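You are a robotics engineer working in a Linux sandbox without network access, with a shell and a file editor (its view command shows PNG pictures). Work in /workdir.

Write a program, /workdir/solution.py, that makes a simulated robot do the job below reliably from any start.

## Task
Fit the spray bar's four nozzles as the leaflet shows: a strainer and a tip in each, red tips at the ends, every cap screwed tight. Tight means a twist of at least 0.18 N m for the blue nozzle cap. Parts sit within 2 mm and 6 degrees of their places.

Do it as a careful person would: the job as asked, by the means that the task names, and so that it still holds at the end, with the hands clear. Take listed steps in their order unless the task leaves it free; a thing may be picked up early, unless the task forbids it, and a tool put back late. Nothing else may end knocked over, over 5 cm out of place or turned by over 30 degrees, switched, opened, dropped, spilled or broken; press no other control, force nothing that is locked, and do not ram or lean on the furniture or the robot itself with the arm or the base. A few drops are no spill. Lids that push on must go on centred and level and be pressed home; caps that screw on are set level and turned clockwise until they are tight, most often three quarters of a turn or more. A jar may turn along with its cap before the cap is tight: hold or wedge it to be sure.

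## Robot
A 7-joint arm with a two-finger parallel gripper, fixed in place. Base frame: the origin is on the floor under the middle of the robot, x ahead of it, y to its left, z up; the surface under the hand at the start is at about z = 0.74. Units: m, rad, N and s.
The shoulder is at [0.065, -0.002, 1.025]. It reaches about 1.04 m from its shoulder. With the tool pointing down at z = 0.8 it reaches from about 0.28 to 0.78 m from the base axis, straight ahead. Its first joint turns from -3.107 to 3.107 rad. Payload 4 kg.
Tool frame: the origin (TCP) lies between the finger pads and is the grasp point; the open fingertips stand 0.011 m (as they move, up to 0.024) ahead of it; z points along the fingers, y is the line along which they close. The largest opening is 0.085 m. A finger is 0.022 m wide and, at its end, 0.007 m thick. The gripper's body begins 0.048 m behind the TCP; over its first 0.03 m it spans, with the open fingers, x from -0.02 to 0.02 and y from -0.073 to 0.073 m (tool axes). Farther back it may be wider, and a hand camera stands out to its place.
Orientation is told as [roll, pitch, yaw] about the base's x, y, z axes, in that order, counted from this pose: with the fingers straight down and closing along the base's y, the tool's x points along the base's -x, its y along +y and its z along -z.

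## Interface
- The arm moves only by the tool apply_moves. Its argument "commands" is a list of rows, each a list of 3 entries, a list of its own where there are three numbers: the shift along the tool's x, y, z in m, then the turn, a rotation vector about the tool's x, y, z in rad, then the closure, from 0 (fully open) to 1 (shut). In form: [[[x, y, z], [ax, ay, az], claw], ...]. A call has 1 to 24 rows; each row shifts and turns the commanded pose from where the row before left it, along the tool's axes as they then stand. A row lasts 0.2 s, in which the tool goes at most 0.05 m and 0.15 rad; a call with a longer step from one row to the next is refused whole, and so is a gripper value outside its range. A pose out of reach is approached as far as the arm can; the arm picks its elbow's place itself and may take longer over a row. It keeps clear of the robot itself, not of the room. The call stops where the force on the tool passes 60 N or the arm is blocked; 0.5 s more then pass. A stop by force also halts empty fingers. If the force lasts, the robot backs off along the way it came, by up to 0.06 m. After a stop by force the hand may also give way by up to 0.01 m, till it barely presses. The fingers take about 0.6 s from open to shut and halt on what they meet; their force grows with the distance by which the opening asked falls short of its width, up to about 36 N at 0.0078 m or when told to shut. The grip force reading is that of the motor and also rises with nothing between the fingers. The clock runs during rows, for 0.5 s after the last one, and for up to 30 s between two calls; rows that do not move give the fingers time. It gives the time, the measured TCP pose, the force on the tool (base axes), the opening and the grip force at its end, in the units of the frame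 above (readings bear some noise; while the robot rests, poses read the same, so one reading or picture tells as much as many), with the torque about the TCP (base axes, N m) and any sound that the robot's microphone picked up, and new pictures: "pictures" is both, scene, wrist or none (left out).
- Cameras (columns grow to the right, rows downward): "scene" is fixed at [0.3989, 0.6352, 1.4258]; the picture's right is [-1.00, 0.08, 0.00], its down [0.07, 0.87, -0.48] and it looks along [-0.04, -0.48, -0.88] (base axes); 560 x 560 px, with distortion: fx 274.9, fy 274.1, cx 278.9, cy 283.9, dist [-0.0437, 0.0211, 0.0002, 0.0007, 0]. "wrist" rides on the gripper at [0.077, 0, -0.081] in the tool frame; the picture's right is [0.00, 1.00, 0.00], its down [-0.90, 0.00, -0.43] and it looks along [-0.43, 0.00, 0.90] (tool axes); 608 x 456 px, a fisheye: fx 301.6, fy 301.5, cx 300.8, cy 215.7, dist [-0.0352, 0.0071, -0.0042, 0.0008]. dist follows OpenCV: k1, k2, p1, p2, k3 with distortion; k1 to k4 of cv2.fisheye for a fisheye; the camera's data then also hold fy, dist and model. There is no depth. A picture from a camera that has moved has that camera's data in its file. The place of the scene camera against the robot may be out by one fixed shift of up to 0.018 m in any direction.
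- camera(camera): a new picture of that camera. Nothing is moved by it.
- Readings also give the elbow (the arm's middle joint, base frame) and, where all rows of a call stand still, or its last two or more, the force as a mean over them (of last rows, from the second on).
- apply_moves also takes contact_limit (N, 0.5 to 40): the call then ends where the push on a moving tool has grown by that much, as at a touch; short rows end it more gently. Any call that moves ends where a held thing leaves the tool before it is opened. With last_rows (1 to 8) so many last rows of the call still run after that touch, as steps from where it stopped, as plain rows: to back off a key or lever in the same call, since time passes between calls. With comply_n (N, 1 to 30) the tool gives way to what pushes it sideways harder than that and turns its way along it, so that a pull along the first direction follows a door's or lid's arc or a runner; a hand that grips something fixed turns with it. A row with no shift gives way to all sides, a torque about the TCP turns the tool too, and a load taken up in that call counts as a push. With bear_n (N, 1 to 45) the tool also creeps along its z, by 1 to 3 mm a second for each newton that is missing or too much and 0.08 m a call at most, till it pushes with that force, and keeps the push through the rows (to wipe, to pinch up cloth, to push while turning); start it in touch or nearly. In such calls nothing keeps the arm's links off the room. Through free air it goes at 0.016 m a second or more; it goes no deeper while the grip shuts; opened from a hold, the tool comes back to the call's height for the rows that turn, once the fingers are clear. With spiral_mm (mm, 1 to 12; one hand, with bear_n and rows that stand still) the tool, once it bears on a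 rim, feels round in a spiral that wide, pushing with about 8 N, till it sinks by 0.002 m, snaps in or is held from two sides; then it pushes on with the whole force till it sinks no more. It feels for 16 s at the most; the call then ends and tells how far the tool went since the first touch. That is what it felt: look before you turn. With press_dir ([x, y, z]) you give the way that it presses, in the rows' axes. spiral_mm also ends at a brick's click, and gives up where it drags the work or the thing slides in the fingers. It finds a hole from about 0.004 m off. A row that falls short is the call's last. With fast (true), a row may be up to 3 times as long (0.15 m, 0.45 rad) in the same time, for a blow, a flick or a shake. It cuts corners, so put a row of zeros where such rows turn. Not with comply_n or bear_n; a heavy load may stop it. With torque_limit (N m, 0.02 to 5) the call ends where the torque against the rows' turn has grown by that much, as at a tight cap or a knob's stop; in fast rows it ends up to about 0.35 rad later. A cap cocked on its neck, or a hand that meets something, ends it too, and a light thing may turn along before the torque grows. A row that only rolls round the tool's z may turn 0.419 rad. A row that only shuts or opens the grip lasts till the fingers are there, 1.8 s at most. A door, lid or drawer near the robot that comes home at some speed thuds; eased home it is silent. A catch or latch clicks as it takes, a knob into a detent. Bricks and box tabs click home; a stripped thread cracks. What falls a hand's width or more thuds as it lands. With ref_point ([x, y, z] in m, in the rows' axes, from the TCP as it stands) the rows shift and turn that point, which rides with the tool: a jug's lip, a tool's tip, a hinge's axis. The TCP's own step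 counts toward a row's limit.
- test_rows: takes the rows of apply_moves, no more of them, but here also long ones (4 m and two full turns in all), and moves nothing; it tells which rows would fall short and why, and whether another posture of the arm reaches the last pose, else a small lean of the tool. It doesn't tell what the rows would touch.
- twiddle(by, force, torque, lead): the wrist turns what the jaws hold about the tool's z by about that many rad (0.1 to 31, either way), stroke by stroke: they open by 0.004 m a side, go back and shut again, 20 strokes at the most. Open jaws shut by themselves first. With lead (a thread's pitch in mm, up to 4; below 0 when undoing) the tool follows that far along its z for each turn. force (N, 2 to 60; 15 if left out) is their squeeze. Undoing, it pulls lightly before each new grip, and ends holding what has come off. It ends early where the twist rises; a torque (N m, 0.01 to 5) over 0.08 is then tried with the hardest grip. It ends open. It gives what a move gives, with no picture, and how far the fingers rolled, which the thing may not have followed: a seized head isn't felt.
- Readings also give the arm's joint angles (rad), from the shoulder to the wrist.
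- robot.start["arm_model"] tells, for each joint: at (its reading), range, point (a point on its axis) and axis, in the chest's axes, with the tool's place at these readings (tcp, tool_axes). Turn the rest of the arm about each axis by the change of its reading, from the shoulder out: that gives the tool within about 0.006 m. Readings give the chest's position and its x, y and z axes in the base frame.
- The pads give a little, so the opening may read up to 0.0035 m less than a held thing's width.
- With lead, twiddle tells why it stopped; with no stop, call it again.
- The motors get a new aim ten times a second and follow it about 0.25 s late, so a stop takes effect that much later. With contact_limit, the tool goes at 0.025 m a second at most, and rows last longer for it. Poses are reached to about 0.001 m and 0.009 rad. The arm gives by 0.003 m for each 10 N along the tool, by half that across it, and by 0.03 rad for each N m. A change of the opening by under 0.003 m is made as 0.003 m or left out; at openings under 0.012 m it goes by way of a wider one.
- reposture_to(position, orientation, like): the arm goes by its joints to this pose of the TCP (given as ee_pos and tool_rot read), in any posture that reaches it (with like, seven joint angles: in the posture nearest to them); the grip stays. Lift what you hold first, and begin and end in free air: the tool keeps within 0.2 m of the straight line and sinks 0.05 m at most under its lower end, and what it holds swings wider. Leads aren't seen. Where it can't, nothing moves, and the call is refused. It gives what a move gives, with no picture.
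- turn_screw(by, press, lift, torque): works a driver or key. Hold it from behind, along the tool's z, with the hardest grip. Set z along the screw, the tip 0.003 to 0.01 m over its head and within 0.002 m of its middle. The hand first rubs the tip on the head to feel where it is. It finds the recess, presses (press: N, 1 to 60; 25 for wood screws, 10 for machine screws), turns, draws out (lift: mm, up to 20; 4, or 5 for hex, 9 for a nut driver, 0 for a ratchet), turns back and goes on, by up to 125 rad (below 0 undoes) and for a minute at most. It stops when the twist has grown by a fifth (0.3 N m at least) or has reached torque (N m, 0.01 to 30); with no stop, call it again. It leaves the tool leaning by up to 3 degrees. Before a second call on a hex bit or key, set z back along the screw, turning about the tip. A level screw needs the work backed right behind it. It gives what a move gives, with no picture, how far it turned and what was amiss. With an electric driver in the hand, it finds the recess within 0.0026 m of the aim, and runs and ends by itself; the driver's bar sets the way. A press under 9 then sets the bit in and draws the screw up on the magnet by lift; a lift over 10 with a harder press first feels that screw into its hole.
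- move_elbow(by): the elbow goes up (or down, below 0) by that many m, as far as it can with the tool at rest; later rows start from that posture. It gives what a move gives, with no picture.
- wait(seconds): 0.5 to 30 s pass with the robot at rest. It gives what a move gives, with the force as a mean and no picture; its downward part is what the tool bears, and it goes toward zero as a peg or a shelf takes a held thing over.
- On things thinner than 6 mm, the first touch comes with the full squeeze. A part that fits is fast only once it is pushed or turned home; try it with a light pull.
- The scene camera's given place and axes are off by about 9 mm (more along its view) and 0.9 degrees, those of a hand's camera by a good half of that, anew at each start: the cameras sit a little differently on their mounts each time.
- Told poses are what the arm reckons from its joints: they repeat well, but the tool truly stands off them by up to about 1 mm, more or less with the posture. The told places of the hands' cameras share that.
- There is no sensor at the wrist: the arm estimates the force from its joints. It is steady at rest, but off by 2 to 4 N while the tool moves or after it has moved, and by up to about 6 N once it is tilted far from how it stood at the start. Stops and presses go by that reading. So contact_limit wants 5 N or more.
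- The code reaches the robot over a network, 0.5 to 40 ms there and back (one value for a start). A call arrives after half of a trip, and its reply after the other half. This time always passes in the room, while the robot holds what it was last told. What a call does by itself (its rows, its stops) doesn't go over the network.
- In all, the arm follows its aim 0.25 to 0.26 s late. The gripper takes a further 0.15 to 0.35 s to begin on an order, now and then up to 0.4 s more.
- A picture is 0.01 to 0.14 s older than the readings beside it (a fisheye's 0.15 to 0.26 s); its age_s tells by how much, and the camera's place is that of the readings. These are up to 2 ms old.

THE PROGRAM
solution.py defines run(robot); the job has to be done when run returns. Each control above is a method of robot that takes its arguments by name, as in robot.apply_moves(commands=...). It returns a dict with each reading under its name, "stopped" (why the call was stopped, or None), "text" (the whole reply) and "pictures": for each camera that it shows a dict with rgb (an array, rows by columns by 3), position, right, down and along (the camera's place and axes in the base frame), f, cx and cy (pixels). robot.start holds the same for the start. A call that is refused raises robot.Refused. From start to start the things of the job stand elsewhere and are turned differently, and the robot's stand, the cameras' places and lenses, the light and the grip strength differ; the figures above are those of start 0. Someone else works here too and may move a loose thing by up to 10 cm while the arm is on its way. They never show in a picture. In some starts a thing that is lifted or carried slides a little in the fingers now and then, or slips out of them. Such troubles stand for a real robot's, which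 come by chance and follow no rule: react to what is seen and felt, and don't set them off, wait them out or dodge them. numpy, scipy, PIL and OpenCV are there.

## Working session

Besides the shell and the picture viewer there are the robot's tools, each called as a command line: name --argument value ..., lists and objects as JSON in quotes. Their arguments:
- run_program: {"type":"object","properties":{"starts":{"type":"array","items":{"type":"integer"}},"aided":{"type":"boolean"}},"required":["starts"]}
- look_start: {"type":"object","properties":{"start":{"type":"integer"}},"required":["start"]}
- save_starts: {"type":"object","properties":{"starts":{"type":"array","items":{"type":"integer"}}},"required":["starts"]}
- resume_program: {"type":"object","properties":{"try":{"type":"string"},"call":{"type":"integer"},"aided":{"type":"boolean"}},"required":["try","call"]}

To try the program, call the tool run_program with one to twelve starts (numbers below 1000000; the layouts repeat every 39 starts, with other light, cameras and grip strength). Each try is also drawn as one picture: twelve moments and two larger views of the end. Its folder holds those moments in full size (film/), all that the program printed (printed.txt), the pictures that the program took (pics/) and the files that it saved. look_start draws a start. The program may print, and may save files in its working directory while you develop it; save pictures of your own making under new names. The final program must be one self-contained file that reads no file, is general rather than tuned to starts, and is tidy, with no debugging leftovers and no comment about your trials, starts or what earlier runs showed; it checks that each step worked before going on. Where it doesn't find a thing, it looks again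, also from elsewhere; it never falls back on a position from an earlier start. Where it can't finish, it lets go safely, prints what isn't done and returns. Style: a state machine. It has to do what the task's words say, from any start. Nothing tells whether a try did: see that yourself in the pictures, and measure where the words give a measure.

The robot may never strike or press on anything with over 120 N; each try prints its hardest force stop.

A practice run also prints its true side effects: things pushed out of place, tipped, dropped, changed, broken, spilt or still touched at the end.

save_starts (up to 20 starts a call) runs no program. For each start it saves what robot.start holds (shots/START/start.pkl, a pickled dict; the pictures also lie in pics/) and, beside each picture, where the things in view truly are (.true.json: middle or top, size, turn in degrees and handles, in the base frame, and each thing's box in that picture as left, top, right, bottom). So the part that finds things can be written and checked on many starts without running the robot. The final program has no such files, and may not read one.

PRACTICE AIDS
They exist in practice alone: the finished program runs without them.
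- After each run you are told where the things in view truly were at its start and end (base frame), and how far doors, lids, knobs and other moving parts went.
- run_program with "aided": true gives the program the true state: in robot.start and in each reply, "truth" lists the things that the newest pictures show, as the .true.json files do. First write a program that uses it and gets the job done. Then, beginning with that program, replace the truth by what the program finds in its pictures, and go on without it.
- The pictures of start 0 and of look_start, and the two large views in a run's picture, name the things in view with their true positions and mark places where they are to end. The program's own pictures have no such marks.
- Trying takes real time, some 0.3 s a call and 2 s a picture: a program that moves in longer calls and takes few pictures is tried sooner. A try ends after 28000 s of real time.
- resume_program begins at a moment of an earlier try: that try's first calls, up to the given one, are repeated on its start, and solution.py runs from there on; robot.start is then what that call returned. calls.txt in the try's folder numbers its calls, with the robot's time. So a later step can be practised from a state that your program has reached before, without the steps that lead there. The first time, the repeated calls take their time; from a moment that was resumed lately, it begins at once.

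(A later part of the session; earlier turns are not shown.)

View /workdir/start0/pics/000_wrist.png

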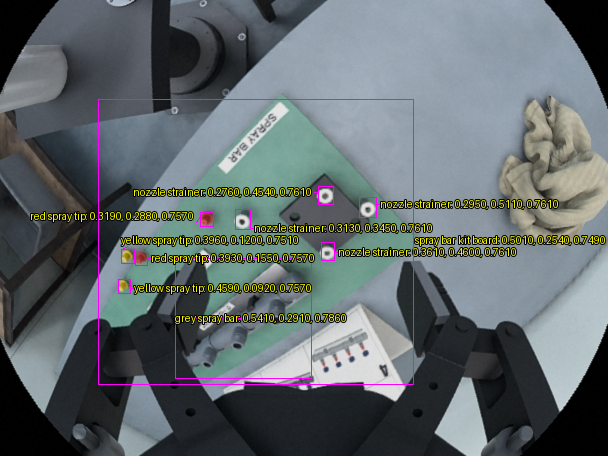

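```bash
cd /workdir; ls runs/009_start5 runs/009_start5/film runs/006_start5 runs/005_start5 | head -150; cat dev/base.py dev/cal1.py dev/tile.py dev/lay2.py; cat shots/5/pics/*wrist*.true.json | head -c 2500
```

```text
runs/005_start5:
calls.txt
cap0.pkl
cap0.png
cap1.pkl
cap1.png
cap2.pkl
cap2.png
film
film.png
leaf0.pkl
leaf0.png
leaf1.pkl
leaf1.png
leaf2.pkl
leaf2.png
leaf3.pkl
leaf3.png
noz0.pkl
noz0.png
noz1.pkl
noz1.png
over.pkl
over.png
pics
printed.txt
solution.py
str0.pkl
str0.png
strl0.pkl
strl0.png
strl1.pkl
strl1.png
strl2.pkl
strl2.png
tip0.pkl
tip0.png
tip1.pkl
tip1.png
tip2.pkl
tip2.png
tipl0.pkl
tipl0.png
tipy0.pkl
tipy0.png
tipy1.pkl
tipy1.png
tipy2.pkl
tipy2.png

runs/006_start5:
cal00.pkl
cal00.png
cal01.pkl
cal01.png
cal02.pkl
cal02.png
cal03.pkl
cal03.png
cal04.pkl
cal04.png
cal05.pkl
cal05.png
cal06.pkl
cal06.png
cal07.pkl
cal07.png
cal08.pkl
cal08.png
cal09.pkl
cal09.png
cal10.pkl
cal10.png
cal11.pkl
cal11.png
cal12.pkl
cal12.png
cal13.pkl
cal13.png
cal14.pkl
cal14.png
cal15.pkl
cal15.png
cal16.pkl
cal16.png
cal17.pkl
cal17.png
calls.txt
film
film.png
fing100.pkl
fing100.png
fing50.pkl
fing50.png
fing75.pkl
fing75.png
pics
printed.txt
solution.py

runs/009_start5:
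calls.txt
film
film.png
pics
printed.txt
sheet.png
solution.py
v01_a.pkl
v02_b.pkl
v03_grip.pkl
v04_hover.pkl
v05_tapped.pkl
v06_spiral.pkl
v07_placed.pkl
v08_a.pkl
v09_b.pkl
v10_grip.pkl
v11_hover.pkl
v12_tapped.pkl
v13_spiral.pkl
v14_placed.pkl
v15_a.pkl
v16_b.pkl
v17_grip.pkl
v18_hover.pkl
v19_tapped.pkl
v20_spiral.pkl
v21_placed.pkl

runs/009_start5/film:
00_0s.png
01_19s.png
02_36s.png
03_52s.png
04_67s.png
05_89s.png
06_113s.png
07_134s.png
08_169s.png
09_200s.png
10_236s.png
11_308s.png
import numpy as np, cv2, pickle
from scipy.spatial.transform import Rotation as Rot
R0=np.diag([-1.,1,-1])
def rpy2R(r): return Rot.from_euler('xyz',r).as_matrix()@R0
def R2rpy(R): return Rot.from_matrix(R@R0).as_euler('xyz')
def rz(a): return Rot.from_euler('z',a).as_matrix()
def ry(a): return Rot.from_euler('y',a).as_matrix()
def rx(a): return Rot.from_euler('x',a).as_matrix()
def down(yaw,pitch=0,roll=0): return rz(yaw)@ry(pitch)@rx(roll)@R0
class Arm:
    def __init__(s,robot):
        s.r=robot; s.last=robot.start; s.claw=0.; s.n=0; s.log=[]
    @property
    def p(s): return np.array(s.last['ee_pos'])
    @property
    def R(s): return rpy2R(s.last['tool_rot'])
    def rows(s,p,R,step=0.045,turn=0.14,p0=None,R0_=None):
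        p0=s.p if p0 is None else p0; Ra=s.R if R0_ is None else R0_
        rv=Rot.from_matrix(Ra.T@R).as_rotvec()
        n=max(1,int(np.ceil(max(np.linalg.norm(p-p0)/step,np.linalg.norm(rv)/turn))))
        out=[]
        for i in range(n):
            Ri=Ra@Rot.from_rotvec(rv*i/n).as_matrix()
            out.append([(Ri.T@(p-p0)/n).tolist(),(rv/n).tolist(),s.claw])
        return out
    def do(s,rows,**k):
        k.setdefault('pictures','none')
        s.last=s.r.apply_moves(commands=rows,**k); return s.last
    def go(s,p,R,step=0.045,**k):
        rows=s.rows(np.array(p,float),R,step)
        while len(rows)>24:
            s.do(rows[:24]); rows=rows[24:]
        r=s.do(rows,**k)
        print('go',np.round(p,4),'err',np.round((s.p-p)*1000,1),np.round(np.degrees(Rot.from_matrix(s.R@R.T).as_rotvec()),2),r['stopped'],'F',r['wrist_force'],'q',r['joint angles'],'t',r['clock'])
        return r
    def grip(s,c,**k):
        s.claw=c; r=s.do([[[0,0,0],[0,0,0],c]],**k); print('grip',c,r['width'],r['grasp_force']); return r
    def pic(s,name,cam='wrist'):
        r=s.r.camera(camera=cam)
        pic=r['pictures'][cam] if 'pictures' in r else r[cam]
        pickle.dump(dict(pic=pic,truth=r.get('truth'),last={k:v for k,v in s.last.items() if k not in('pictures','wrist','scene')},keys=list(r.keys())),open(name+'.pkl','wb'))
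        cv2.imwrite(name+'.png',pic['rgb'][:,:,::-1])
        return r
    def camat(s,target,dist,yaw,pitch=0,**k):
        R=down(yaw,pitch); cam=np.array(target)-dist*R@np.array([-.43,0,.903])
        return s.go(cam-R@np.array([.077,0,-.081]),R,**k)
class Kin:
    def __init__(s,start):
        m=start['arm_model']; s.q0=np.array(m['at']); s.lim=np.array(m['range'])
        C=np.array(start['chest axes']).T; c=np.array(start['chest position'])
        s.pts=np.array(m['point'])@C.T+c; ax=np.array(m['axis'])@C.T; s.ax=ax/np.linalg.norm(ax,axis=1)[:,None]
        s.tcp=C@np.array(m['tcp'])+c; s.R=C@np.array(m['tool_axes']).T
    def fk(s,q):
        R=np.eye(3); t=np.zeros(3); P=[];A=[]
        for i in range(7):
            P.append(R@s.pts[i]+t); A.append(R@s.ax[i])
            Ri=Rot.from_rotvec(s.ax[i]*(q[i]-s.q0[i])).as_matrix()
            t=t+R@(s.pts[i]-Ri@s.pts[i]); R=R@Ri
        return R@s.tcp+t,R@s.R,np.array(P),np.array(A)
    def ik(s,p,R,q,rest=None):
        q=np.array(q,float)
        for it in range(100):
            pp,RR,P,A=s.fk(q)
            e=np.r_[p-pp,0.3*Rot.from_matrix(R@RR.T).as_rotvec()]
            J=np.vstack([np.cross(A,pp-P).T,0.3*A.T])
            Ji=J.T@np.linalg.inv(J@J.T+1e-4*np.eye(6))
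            dq=Ji@e
            if it<60:
                z=np.zeros(7); z[2]=-0.3*q[2]
                dq+=z-Ji@(J@z)
            elif np.linalg.norm(e)<1e-4: break
            q=np.clip(q+dq/max(1,np.abs(dq).max()/0.3),s.lim[:,0],s.lim[:,1])
        return q,np.linalg.norm(e)
def wrap(a): return (a+np.pi)%(2*np.pi)-np.pi
def home(a,K,p,R):
    q1=np.arctan2(p[1],p[0]); yaw=np.arctan2(-R[1,0],-R[0,0])
    q,e=K.ik(np.array(p),R,[q1,0.4,0,1.4,0,1.3,wrap(np.pi-q1+yaw)])
    a.last=a.r.reposture_to(position=list(map(float,p)),orientation=R2rpy(R).tolist(),like=q.tolist())
    print('home',q.round(2),e,a.last['joint angles'],a.last['ee_pos'],a.last['tool_rot'],a.last['clock'],a.last['stopped'])
import sys,glob,pickle; sys.path.insert(0,'dev')
from base import *
from scipy.optimize import least_squares
from scipy.ndimage import map_coordinates
np.set_printoptions(precision=3,suppress=True,linewidth=200)
D=[pickle.load(open(f,'rb')) for f in sorted(glob.glob('runs/006_start5/cal*.pkl'))]
for d in D:
    p=d['pic']; R=rpy2R(d['last']['tool_rot']); C=np.array([p['right'],p['down'],p['along']]).T
    d['C']=C; d['c']=p['position']
M=np.array([np.r_[rpy2R(d['last']['tool_rot']).T@(d['c']-d['last']['ee_pos'])*1000,(rpy2R(d['last']['tool_rot']).T@d['C'][:,2])*1000] for d in D])
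print(M.mean(0),M.std(0))
def proj(p,C,c,P):
    X=(P-c)@C; r=np.hypot(X[...,0],X[...,1]); th=np.arctan2(r,X[...,2]); k=p['dist']
    td=th*(1+k[0]*th**2+k[1]*th**4+k[2]*th**6+k[3]*th**8)
    return np.stack([p['cx']+p['f']*td*X[...,0]/r,p['cy']+p['fy']*td*X[...,1]/r],-1)
def rays(p,uv):
    x=(uv[...,0]-p['cx'])/p['f']; y=(uv[...,1]-p['cy'])/p['fy']; td=np.hypot(x,y); th=td.copy(); k=p['dist']
    for i in range(8): th=td/(1+k[0]*th**2+k[1]*th**4+k[2]*th**6+k[3]*th**8)
    return np.stack([np.sin(th)*x/td,np.sin(th)*y/td,np.cos(th)],-1)
bar=np.array([0.498,0.389,0.826]); u=np.array([1,-1,0])/2**.5
N=np.array([bar+u*x for x in(-.135,-.045,.045,.135)])
A=np.linspace(0,2*np.pi,48,endpoint=False); circ=np.c_[np.cos(A),np.sin(A),0*A]
obs=[]
for i,d in enumerate(D):
    p=d['pic']; g=p['rgb'].astype(float).mean(2); vis=p['rgb'][:,:,::-1].copy()
    for j,n in enumerate(N):
        uv=proj(p,d['C'],d['c'],n)
        if not(20<uv[0]<588 and 15<uv[1]<330): continue
        best=None
        # search offset
        o=np.stack(np.meshgrid(np.arange(-12,12.1,.5),np.arange(-12,12.1,.5)),-1).reshape(-1,2)/1000; o=np.c_[o,0*o[:,0]]
        S=lambda r: map_coordinates(g,proj(p,d['C'],d['c'],n+o[:,None]+r*circ[::3])[...,::-1].transpose(2,0,1),order=1)
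        sc=np.percentile(S(.009),15,axis=1)-S(.005).max(1)
        c0=n+o[sc.argmax()]
        if sc.max()<25: continue
        for it in range(2):
            rr=np.linspace(.005,.009,41)
            uvs=proj(p,d['C'],d['c'],c0+rr[None,:,None]*circ[:,None,:])
            I=map_coordinates(g,uvs[...,::-1].transpose(2,0,1),order=1)
            lo=I[:,:5].mean(1); hi=I[:,-5:].mean(1); f=np.clip((I-lo[:,None])/(hi-lo)[:,None],0,1)
            re=rr[-1]-f.mean(1)*(rr[-1]-rr[0])
            s=np.linalg.lstsq(np.c_[circ[:,:2],np.ones(48)],re,rcond=None)[0]
            pts=c0+re[:,None]*circ; c0=c0+[s[0],s[1],0]
        uv=proj(p,d['C'],d['c'],pts); obs.append((i,j,rays(p,uv),sc.max(),s[2]))
        for q in uv: vis[int(q[1]+.5),int(q[0]+.5)]=(0,0,255)
    cv2.imwrite('dev/v/c%02d.png'%i,vis)
def res(x,obs,detail=False):
    out=[]
    for i,j,ry_,_,_ in obs:
        d=D[i]; C=d['C']@Rot.from_rotvec(x[3:6]).as_matrix(); c=d['c']+rpy2R(d['last']['tool_rot'])@x[:3]
        n=x[7+3*j:10+3*j]; w=ry_@C.T; P=c+w*((n[2]-c[2])/w[:,2])[:,None]
        e=(np.linalg.norm(P-n,axis=1)-x[6])*1000
        if detail:
            q=(P-n)[:,:2]; q/=np.linalg.norm(q,axis=1)[:,None]; s=np.linalg.lstsq(np.c_[q,np.ones(len(q))],e,rcond=None)[0]
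            print(i,j,s,'%.3f'%(e-np.c_[q,np.ones(len(q))]@s).std(),end=' | ' if j<3 else '\n')
        out.append(e*0.15/np.linalg.norm(n-c))
    return np.concatenate(out)
x0=np.r_[np.zeros(6),.007,N.ravel()]
s=least_squares(res,x0,args=(obs,),x_scale=.001,loss='soft_l1',f_scale=.3); x=s.x
print(x[:7]*1000,x[7:].reshape(4,3)*1000,res(x,obs).std(),np.linalg.norm(np.diff(x[7:].reshape(4,3),axis=0),axis=1)*1000); res(x,obs,True)
for sub in ([0,2,5],[0,2,5,8],[7,8,9,11],[0,2,5,13,14,15],[10,11,12,8]):
    o=[k for k in obs if k[0] in sub]; s=least_squares(res,x0,args=(o,),x_scale=.001,loss='soft_l1',f_scale=.3); print('\n',sub,s.x[:7]*1000,s.x[10:13]*1000,end='')
pickle.dump(x,open('dev/cal5.pkl','wb'))
print()
for d,m in zip(D,M): print(m,d['last']['tool_rot'],d['last']['ee_pos'],d['pic']['age_s'])
# use ee_pos/tool_rot instead of told camera
Mn=np.array([[0,1,0],[-.9026,0,-.4305],[-.4305,0,.9026]]).T
for d in D:
    R=rpy2R(d['last']['tool_rot']); d['C']=R@Mn; d['c']=np.array(d['last']['ee_pos'])+R@[.07664,0,-.08138]
s=least_squares(res,x0,args=(obs,),x_scale=.001,loss='soft_l1',f_scale=.3); x=s.x
print(x[:7]*1000,x[7:].reshape(4,3)*1000,res(x,obs).std(),np.linalg.norm(np.diff(x[7:].reshape(4,3),axis=0),axis=1)*1000)
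import cv2,numpy as np,sys
# tile.py out cols scale crop(x0,y0,x1,y1|-) files...
out,cols,sc,crop=sys.argv[1],int(sys.argv[2]),float(sys.argv[3]),sys.argv[4]
ims=[]
for f in sys.argv[5:]:
    im=cv2.imread(f)
    if crop!='-':
        x0,y0,x1,y1=map(int,crop.split(',')); im=im[y0:y1,x0:x1]
    im=cv2.resize(im,None,fx=sc,fy=sc,interpolation=cv2.INTER_CUBIC if sc>1 else cv2.INTER_AREA)
    cv2.putText(im,f.split('/')[-1][:-4],(3,14),0,0.45,(0,0,255),1); ims.append(im)
while len(ims)%cols: ims.append(ims[0]*0)
cv2.imwrite(out,np.vstack([np.hstack(ims[i:i+cols]) for i in range(0,len(ims),cols)]))
import pickle,json,numpy as np
for s in range(39):
    T={}
    for c in ['scene','wrist']:
        for t in json.load(open(f'shots/{s}/pics/000_{c}.true.json'))['things']:
            T[(t['name'],tuple(t['centre']))]=t
    bar=[t for t in T.values() if 'grey' in t['name']][0]
    y=np.radians(bar['yaw']); R=np.array([[np.cos(y),np.sin(y)],[-np.sin(y),np.cos(y)]])
    out=[]
    for n in ['strainer','red spray','yellow','blue nozzle']:
        o=[]
        for t in T.values():
            if n in t['name']:
                p=R@(np.array(t['centre'][:2])-bar['centre'][:2])
                f=t['foot_top_z'][0]
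                o.append('(%d,%d%s%s)'%(p[0]*1000,p[1]*1000,'' if abs(f-0.746)<5e-4 else ' z%d'%round(f*1000-740),'' if not t['tilt'] else ' T%d'%t['tilt']))
        out.append(n[0]+':'+''.join(o))
    rr=[np.hypot(*t['centre'][:2]) for t in T.values() if 'nozzle' in t['name'] or 'tip' in t['name']]
    print(s,' '.join(out),'r %.2f %.2f'%(min(rr),max(rr)))
{"time_s": 0.0, "things": [{"name": "grey spray bar", "centre": [0.498, 0.389, 0.786], "size": [0.379, 0.08, 0.08], "yaw": -45.0, "tilt": 0, "foot_top_z": [0.746, 0.826], "box": [442, 63, 613, 277]}, {"name": "nozzle strainer", "centre": [0.23, 0.547, 0.761], "size": [0.02, 0.02, 0.031], "yaw": -45.0, "tilt": 0, "foot_top_z": [0.746, 0.777], "box": [598, 48, 601, 56]}, {"name": "red spray tip", "centre": [0.264, 0.368, 0.757], "size": [0.02, 0.02, 0.023], "yaw": 178.0, "tilt": 0, "foot_top_z": [0.746, 0.769], "box": [534, 28, 555, 50]}, {"name": "nozzle strainer", "centre": [0.233, 0.646, 0.748], "size": [0.02, 0.02, 0.031], "yaw": -163.0, "tilt": 84, "foot_top_z": [0.734, 0.762]}, {"name": "yellow spray tip", "centre": [0.424, 0.344, 0.754], "size": [0.02, 0.02, 0.023], "yaw": -177.0, "tilt": 107, "foot_top_z": [0.739, 0.769], "box": [519, 125, 533, 142]}, {"name": "nozzle strainer", "centre": [0.315, 0.508, 0.761], "size": [0.02, 0.02, 0.031], "yaw": -54.0, "tilt": 0, "foot_top_z": [0.746, 0.777], "box": [581, 77, 602, 101]}, {"name": "yellow spray tip", "centre": [0.411, 0.204, 0.757], "size": [0.02, 0.02, 0.023], "yaw": -170.0, "tilt": 0, "foot_top_z": [0.746, 0.769], "box": [446, 104, 463, 121]}, {"name": "nozzle strainer", "centre": [0.315, 0.555, 0.761], "size": [0.02, 0.02, 0.031], "yaw": -45.0, "tilt": 0, "foot_top_z": [0.746, 0.777], "box": [597, 85, 613, 105]}, {"name": "red spray tip", "centre": [0.379, 0.388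, 0.754], "size": [0.02, 0.02, 0.023], "yaw": 153.0, "tilt": 107, "foot_top_z": [0.739, 0.769], "box": [540, 102, 554, 119]}, {"name": "blue nozzle cap", "centre": [0.625, 0.191, 0.755], "size": [0.032, 0.032, 0.019], "yaw": 130.0, "tilt": 0, "foot_top_z": [0.746, 0.765], "box": [411, 244, 435, 266]}, {"name": "blue nozzle cap", "centre": [0.662, 0.122, 0.755], "size": [0.032, 0.032, 0.019], "yaw": -45.0, "tilt": 0, "foot_top_z": [0.746, 0.765], "box": [366, 266, 390, 289]}, {"name": "blue nozzle cap", "centre": [0.702, 0.254, 0.755], "size": [0.032, 0.032, 0.019], "yaw": -38.0, "tilt": 0, "foot_top_z": [0.746, 0.765], "box": [445, 280, 457, 296]}, {"name": "blue nozzle cap", "centre": [0.742, 0.2, 0.755], "size": [0.032, 0.032, 0.019], "yaw": -92.0, "tilt": 0, "foot_top_z": [0.746, 0.765]}, {"name": "spray bar kit board", "centre": [0.458, 0.351, 0.749], "size": [0.7, 0.3, 0.018], "yaw": -45.0, "tilt": 0, "foot_top_z": [0.74, 0.758], "box": [296, -97, 625, 338]}]}
```

```bash
cd /workdir; python dev/tile.py dev/v/a.png 2 1.3 - runs/005_start5/over.png runs/005_start5/noz0.png runs/005_start5/strl0.png runs/005_start5/tipl0.png; python dev/lay2.py; tail -60 runs/009_start5/printed.txt | cut -c1-260
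```

```text
0 s:(-301,-77)(-329,-24)(-197,-126)(-246,-12) r:(-152,-161)(-4,-200) y:(22,-223 z0)(86,-197) b:(242,-53)(304,-73)(223,24)(312,76) r 0.41 0.82
1 s:(-350,-32)(-341,24)(-222,-45)(-222,8) r:(-127,-95)(-24,-213 z0) y:(26,-204)(130,-204) b:(229,-61)(304,-75)(242,14)(310,16) r 0.41 0.79
2 s:(-301,-73)(-375,-87 z0)(-184,-65)(-246,-9) r:(-122,-226 z-7 T107)(-11,-153) y:(-10,-231 z-7 T107)(131,-145) b:(237,-76)(324,-99)(231,51)(299,83) r 0.36 0.76
3 s:(-273,-99)(-364,-16 z0)(-156,-86)(-246,-10) r:(-120,-150)(-82,-185) y:(4,-146)(129,-137) b:(190,-82)(328,-72)(253,17)(321,57) r 0.35 0.68
4 s:(-363,-26 z0)(-212,-13) r:(-145,-148)(-53,-198) y:(47,-218 z0)(66,-152) b:(216,-104)(359,-47 z-1 T14)(214,84)(287,70) r 0.39 0.76
5 s:(-301,-77)(-369,-5 z-6 T84)(-213,-45)(-246,-12) r:(-150,-180)(-83,-84 z-1 T107) y:(-20,-84 z-1 T107)(69,-192) b:(229,-50)(304,-72)(239,48)(306,38) r 0.45 0.77
6 s:(-279,-103)(-347,10)(-180,-91)(-221,-20) r:(-130,-188)(7,-181) y:(58,-183)(100,-213 z0) b:(237,-57)(304,-74)(262,41)(340,53) r 0.34 0.74
7 s:(-324,-74)(-322,24)(-246,-75)(-218,8) r:(-130,-128)(-79,-180) y:(40,-144)(95,-157 z-1 T107) b:(284,-65)(342,-73)(222,92)(325,-14) r 0.40 0.70
8 s:(-314,-126)(-374,-58 z-6 T84)(-173,-91)(-246,-9) r:(-107,-200)(2,-162) y:(41,-214 z0)(124,-158) b:(203,-83)(297,-57)(229,55)(308,74) r 0.37 0.73
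9 s:(-327,-74)(-316,75)(-173,-67)(-246,-9) r:(-149,-166)(-48,-156) y:(43,-219 z-6 T42)(120,-119) b:(237,-75)(357,-97 z-1 T15)(229,18)(304,-4) r 0.42 0.75
10 s:(-334,-71)(-414,1 z0)(-246,-73)(-247,-8) r:(-196,-134)(-116,-104) y:(3,-163)(55,-96) b:(238,-75)(303,-76)(237,-5)(277,88) r 0.43 0.77
11 s:(-346,-64)(-371,-26 z0)(-246,-72)(-217,0) r:(-174,-187)(-47,-83 z-2 T107) y:(50,-147)(54,-226 z0) b:(183,-73)(304,-76)(228,-8)(304,-6) r 0.38 0.70
12 s:(-348,-84)(-312,36)(-194,-85)(-246,-9) r:(-154,-130)(-33,-178) y:(21,-152)(75,-150) b:(211,-88)(299,-106)(254,-7)(311,62) r 0.42 0.81
13 s:(-301,-75)(-334,-18)(-174,-84)(-246,-9) r:(-48,-181)(-31,-120 z8) y:(13,-235 z-8 T107)(153,-226 z-8 T107) b:(196,-89)(267,-90)(249,-2)(321,24) r 0.45 0.79
14 s:(-344,-50)(-321,10)(-246,-75)(-246,-10) r:(-128,-114)(-85,-212 z0) y:(-7,-200)(134,-171) b:(196,-91)(359,-61 z-2 T14)(239,-5)(266,84) r 0.39 0.82
15 s:(-358,-120 z0)(-309,77)(-187,-85)(-246,-10) r:(-125,-111)(-27,-163) y:(29,-200)(125,-188) b:(212,-87)(352,-74 z-1 T22)(239,-5)(292,47) r 0.47 0.82
16 s:(-325,-111)(-377,-100 z0)(-161,-85)(-246,-11) r:(-142,-183)(-77,-158) y:(72,-175)(115,-143) b:(239,-74)(309,-100)(219,88)(270,44) r 0.45 0.82
17 s:(-336,-76)(-368,-36 z-7 T84)(-161,-81)(-216,-9) r:(-51,-174)(18,-175) y:(67,-190)(113,-189) b:(190,-90)(356,-57 z0 T16)(284,51)(310,-33) r 0.47 0.80
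18 s:(-337,-32)(-309,84)(-246,-75)(-246,-10) r:(-133,-168)(-5,-173) y:(149,-100) b:(258,-44)(322,-77)(241,92)(276,17) r 0.41 0.74
19 s:(-324,-77)(-309,21)(-212,-98)(-224,-26) r:(-112,-204)(6,-201) y:(73,-212 z0)(120,-135) b:(207,-91)(329,-89)(219,16)(338,23) r 0.44 0.85
20 s:(-302,-74)(-343,-50)(-195,-103)(-247,-9) r:(-69,-178)(-20,-185) y:(50,-164)(146,-202) b:(255,-71)(353,-50 z-2 T19)(217,92)(359,63 z-2 T14) r 0.44 0.79
21 s:(-323,-82)(-300,-11)(-246,-76)(-246,-11) r:(-179,-129)(-83,-191) y:(-11,-158)(46,-159) b:(220,-92)(289,-98)(193,85)(304,-4) r 0.43 0.73
22 s:(-363,-41 z0)(-313,63)(-277,-97)(-246,-9) r:(-101,-163)(0,-169) y:(28,-119 z8)(49,-156) b:(282,-72)(357,-45 z-1 T16)(246,16)(312,80) r 0.41 0.76
23 s:(-301,-74)(-316,28)(-156,-66)(-246,-9) r:(-132,-148)(-4,-212 z0) y:(70,-165)(143,-194) b:(239,-74)(304,-75)(192,82)(294,44) r 0.38 0.74
24 s:(-338,-61)(-301,-9)(-257,-100)(-221,9) r:(-49,-237 z-8 T108)(-6,-175) y:(28,-119 z8)(114,-144) b:(285,-29)(304,-102)(267,92)(321,21) r 0.29 0.71
25 s:(-323,-68)(-301,-12)(-247,-104)(-246,-12) r:(-58,-203)(5,-197) y:(28,-119 z8)(81,-189) b:(238,-73)(331,-81)(238,66)(296,86) r 0.37 0.73
26 s:(-313,-65)(-338,6)(-221,-47)(-216,18) r:(-127,-143)(-39,-199 z0) y:(-6,-136)(139,-101) b:(202,-84)(290,-67)(173,91)(265,59) r 0.42 0.77
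27 s:(-301,-76)(-343,64)(-261,-99)(-217,-41) r:(-158,-128)(-57,-165) y:(43,-147)(99,-169) b:(215,-102)(324,-62)(259,-27)(299,41) r 0.40 0.72
28 s:(-342,-53)(-349,-11)(-219,-54)(-246,-9) r:(-130,-163)(3,-193) y:(47,-169)(89,-198) b:(264,-33)(327,-102)(229,33)(282,80) r 0.49 0.84
29 s:(-380,-25 z0)(-348,53)(-228,-96)(-246,-9) r:(-76,-149)(-36,-149) y:(32,-182)(127,-117) b:(197,-80)(335,-77)(231,69)(259,-29) r 0.40 0.70
30 s:(-364,-58 z0)(-302,-9)(-247,-74)(-247,-9) r:(-106,-163)(-11,-193) y:(28,-120 z8)(87,-148) b:(219,-51)(284,-85)(236,43)(355,43 z-2 T17) r 0.40 0.78
31 s:(-368,-83 z-6 T84)(-335,0)(-193,-103)(-246,-8) r:(-97,-174)(-40,-160 z-1 T107) y:(4,-174)(39,-225 z0) b:(210,-72)(273,-91)(238,-7)(275,43) r 0.32 0.67
32 s:(-301,-72)(-320,26)(-246,-72)(-246,-8) r:(-185,-91)(-21,-166) y:(36,-154)(108,-142) b:(229,-51)(304,-77)(227,12)(337,9) r 0.43 0.74
33 s:(-391,-14 z0)(-335,47)(-247,-73)(-246,-8) r:(-66,-173)(-32,-120 z8) y:(49,-235 z-7 T107)(71,-164 z-2 T107) b:(185,-86)(281,-89)(247,89)(292,30) r 0.42 0.80
34 s:(-326,-90)(-362,13 z0)(-216,-57)(-246,-9) r:(-101,-161)(-7,-164 z-2 T107) y:(36,-177)(89,-178) b:(231,-92)(335,-86)(245,65)(332,-19) r 0.45 0.74
35 s:(-294,-122)(-366,28 z-7 T84)(-246,-73)(-246,-9) r:(-111,-178)(-39,-152) y:(8,-187)(56,-184) b:(185,-75)(292,-100)(238,-6)(256,48) r 0.41 0.71
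36 s:(-335,-82)(-304,29)(-280,-99)(-246,-10) r:(-127,-130 z-2 T107)(-43,-148) y:(13,-159 z-1 T107)(81,-193) b:(252,-92)(361,-38 z-1 T13)(255,32)(291,91) r 0.44 0.77
37 s:(-276,-109)(-316,-37)(-232,-74)(-242,-10) r:(-17,-153)(28,-186 z0) y:(45,-82 z8)(97,-167 z0) b:(241,-20)(349,14)(224,45)(323,114) r 0.42 0.79
38 s:(-328,-70)(-320,55)(-192,-80)(-219,-35) r:(-77,-168)(-62,-239 z-7 T107) y:(21,-154 z-1 T107)(124,-124) b:(283,-92)(352,-81 z-1 T20)(238,38)(306,84) r 0.30 0.76
   free strainer foot [-2.7   0.15 49.46] tilt 178.2 az -2 sc 0.74
['clock: 82.4', 'ee_pos: [0.4632, 0.4223, 0.85]', 'tool_rot: [0.007, -0.002, -2.353]', 'wrist_force: [1.6, -0.2, 2.5]', 'mean force: [-0.2, -0.25, 6.62]', 'torque: [0.1, 0.15, 0.0]', 'width: 0.0187', 'grasp_force: 22.7', "joints allow a turn about the tool's z
held strainer foot [-2.49  0.24 49.76] tilt 179.8 az -120 sc 0.48
   free strainer foot [ 1.83  0.96 46.83] tilt 174.9 az -160 sc 0.53
placed strainer foot [463.85 422.44 798.62] tilt 0.0 az 16 sc 0.63
red tip foot [263.61 367.85 745.81] tilt 0.0 az -142 sc 0.47
down [263.6 368.  780.8] F [-0.4, 0.8, -0.7] T [-0.12, 0.0, -0.18] w 0.0354 0.0 stop: None t 95.8
grip [263.6 367.9 780.8] F [-0.4, 0.6, -0.6] T [-0.1, 0.0, -0.18] w 0.0 18.4 stop: None t 97.1
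pred red tip foot [-0.13  0.04 34.99] tilt 179.8 az -0 sc 0.47 
seen red tip foot [-0.13  0.04 34.99] tilt 179.8 az -0 sc 0.00
held red tip foot [-0.13  0.04 34.99] tilt 179.8 az -0 sc 0.00
   free red tip foot [-0.13  0.04 34.99] tilt 179.8 az -0 sc 0.00
target strainer foot [463.8  422.57 798.61] tilt 0.0 az -1 sc 0.61
(0, 0) before [0.42 0.45] after [0.5  0.38] lag -0.1 dF [ 0.07 -0.78  0.1 ]
(0.6, 0.6) before [0.35 0.23] after [1.13 0.02] lag -0.1 dF [0.49 0.07 0.  ]
(-0.6, -0.6) before [-0.64 -0.9 ] after [ 0.07 -1.04] lag 0.0 dF [0.21 0.35 0.1 ]
(1, 0) before [0.78 0.23] after [1.49 0.23] lag 0.1 dF [-0.14  0.28  0.3 ]
(-1, 0) before [-1.06  0.09] after [-0.71 -0.12] lag -0.6 dF [-0.07 -0.49 -0.5 ]
(0, 1) before [0.07 1.22] after [0.25 1.15] lag -0.3 dF [ 1.13 -0.99  0.7 ]
(0, -1) before [ 0.   -0.83] after [ 0.21 -1.04] lag -0.5 dF [-0.14 -0.   -1.5 ]
(1, 1) before [0.92 1.08] after [1.34 0.94] lag 0.0 dF [ 0.28 -0.71 -1.3 ]
(-1, 1) before [-0.85  0.73] after [-0.92  0.94] lag -0.2 dF [-1.2  -0.78  0.1 ]
(0, 2) before [0.14 1.86] after [0.78 1.79] lag 0.1 dF [-0.07  0.49  0.3 ]
(0, -2) before [ 0.35 -2.45] after [ 0.57 -2.38] lag -0.4 dF [-0.07 -0.49 -1.1 ]
(2, 0) before [2.26 0.02] after [2.48 0.09] lag -0.2 dF [0.42 0.14 0.4 ]
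(-2, 0) before [-2.12 -0.12] after [-1.41 -0.12] lag -0.2 dF [-0.21 -1.06 -1.  ]
held red tip foot [-0.13  0.04 34.99] tilt 179.8 az -0 sc 0.00
   free red tip foot [-0.13  0.04 34.99] tilt 179.8 az -0 sc 0.00
['clock: 169.2', 'ee_pos: [0.4666, 0.4227, 0.8537]', 'tool_rot: [-0.005, 0.005, -2.335]', 'wrist_force: [-2.5, 1.1, 7.9]', 'mean force: [-0.29, -0.28, 8.25]', 'torque: [0.13, 0.08, -0.14]', 'width: 0.0', 'grasp_force: 13.5', "joints allow a turn about the tool
held red tip foot [ 0.11 -0.12 34.99] tilt 179.8 az -0 sc 0.01
   free red tip foot [ 0.28 -0.22 35.11] tilt 179.7 az 70 sc 0.02
placed red tip foot [463.88 422.5  820.86] tilt 0.0 az 138 sc 0.05
cap foot [661.87 123.02 746.05] tilt 0.0 az 46 sc 0.85
down [656.3 116.7 769.9] F [0.1, 0.8, 1.5] T [-0.11, -0.03, -0.03] w 0.0541 0.1 stop: None t 184.0
grip [656.3 116.7 770. ] F [0.0, 0.8, 1.6] T [-0.1, -0.09, -0.04] w 0.0316 22.7 stop: None t 185.5
pred cap foot [ 8.34 -0.83 23.97] tilt 179.8 az 51 sc 0.85 
seen cap foot [ 8.06 -0.05 23.99] tilt 179.8 az 51 sc 0.83
held cap foot [ 8.05  0.02 24.  ] tilt 179.8 az 50 sc 0.68
   free cap foot [ 7.61  0.04 25.39] tilt 177.1 az 180 sc 0.81
target red tip foot [465.37 423.26 820.86] tilt 0.0 az 67 sc 0.13
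(0, 0) before [-0.84  2.37] after [-0.13  2.26] lag 0.6 dF [-2.83  0.42 -9.  ]
(0.6, 0.6) before [0.01 3.22] after [0.41 3.1 ] lag 0.8 dF [-2.9   0.21 -9.2 ]
(-0.6, -0.6) before [-1.05  2.02] after [-0.01  1.91] lag 0.9 dF [-0.92 -0.07 -8.4 ]
(1, 0) before [0.72 1.81] after [1.12 1.83] lag 0.7 dF [-2.97  0.28 -9.1 ]
(-1, 0) before [-0.84  2.09] after [-0.5   1.97] lag 0.8 dF [-1.34  0.21 -8.1 ]
(0, 1) before [-0.41  3.2 ] after [0.2  3.11] lag 0.7 dF [-1.13 -0.   -8.4 ]
(0, -1) before [-0.69  0.93] after [-0.43  1.01] lag -3.5 dF [ 0.07  0.35 -3.3 ]
(1, 1) before [0.15 3.34] after [0.93 3.32] lag 0.6 dF [-2.83  0.28 -9.1 ]
(-1, 1) before [-1.4  3.2] after [-0.86  3.18] lag 0.6 dF [-1.34  0.35 -8.5 ]
(0, 2) before [-0.2   4.14] after [0.23 4.02] lag 0.6 dF [-3.11  0.14 -8.9 ]
(0, -2) before [-0.41  0.09] after [-0.13  0.09] lag -3.4 dF [-1.77  0.49 -3.7 ]
(2, 0) before [2.13 2.35] after [2.47 2.26] lag 0.7 dF [-0.99  0.14 -8.6 ]
(-2, 0) before [-2.18  2.3 ] after [-1.59  2.12] lag 0.6 dF [-1.56 -0.   -8.6 ]
held cap foot [ 7.94  0.04 24.  ] tilt 179.8 az 51 sc 0.72
   free cap foot [ 7.59  0.16 25.25] tilt 176.8 az -175 sc 0.81
['clock: 253.1', 'ee_pos: [0.4579, 0.4165, 0.8444]', 'tool_rot: [0.012, 0.002, -2.379]', 'wrist_force: [0.8, -0.2, 0.5]', 'mean force: [-0.96, -0.78, 7.49]', 'torque: [0.08, 0.18, -0.12]', 'width: 0.0313', 'grasp_force: 22.5', "joints allow a turn about the to
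held cap foot [ 7.28  0.12 23.97] tilt 179.8 az 55 sc 0.88
   free cap foot [ 7.87  0.09 23.35] tilt 179.3 az 150 sc 0.90
['clock: 304.6', 'ee_pos: [0.4645, 0.4227, 0.8415]', 'tool_rot: [-0.004, 0.005, 1.319]', 'wrist_force: [0.8, -0.1, -0.2]', 'mean force: [0.84, -0.07, -0.17]', 'torque: [0.0, 0.19, -0.12]', 'width: 0.0473', 'grasp_force: 0.1', 'joint angles: [1.063, 0.873, 0.50
placed cap foot [464.83 423.31 816.93] tilt 0.0 az 110 sc 0.85
```

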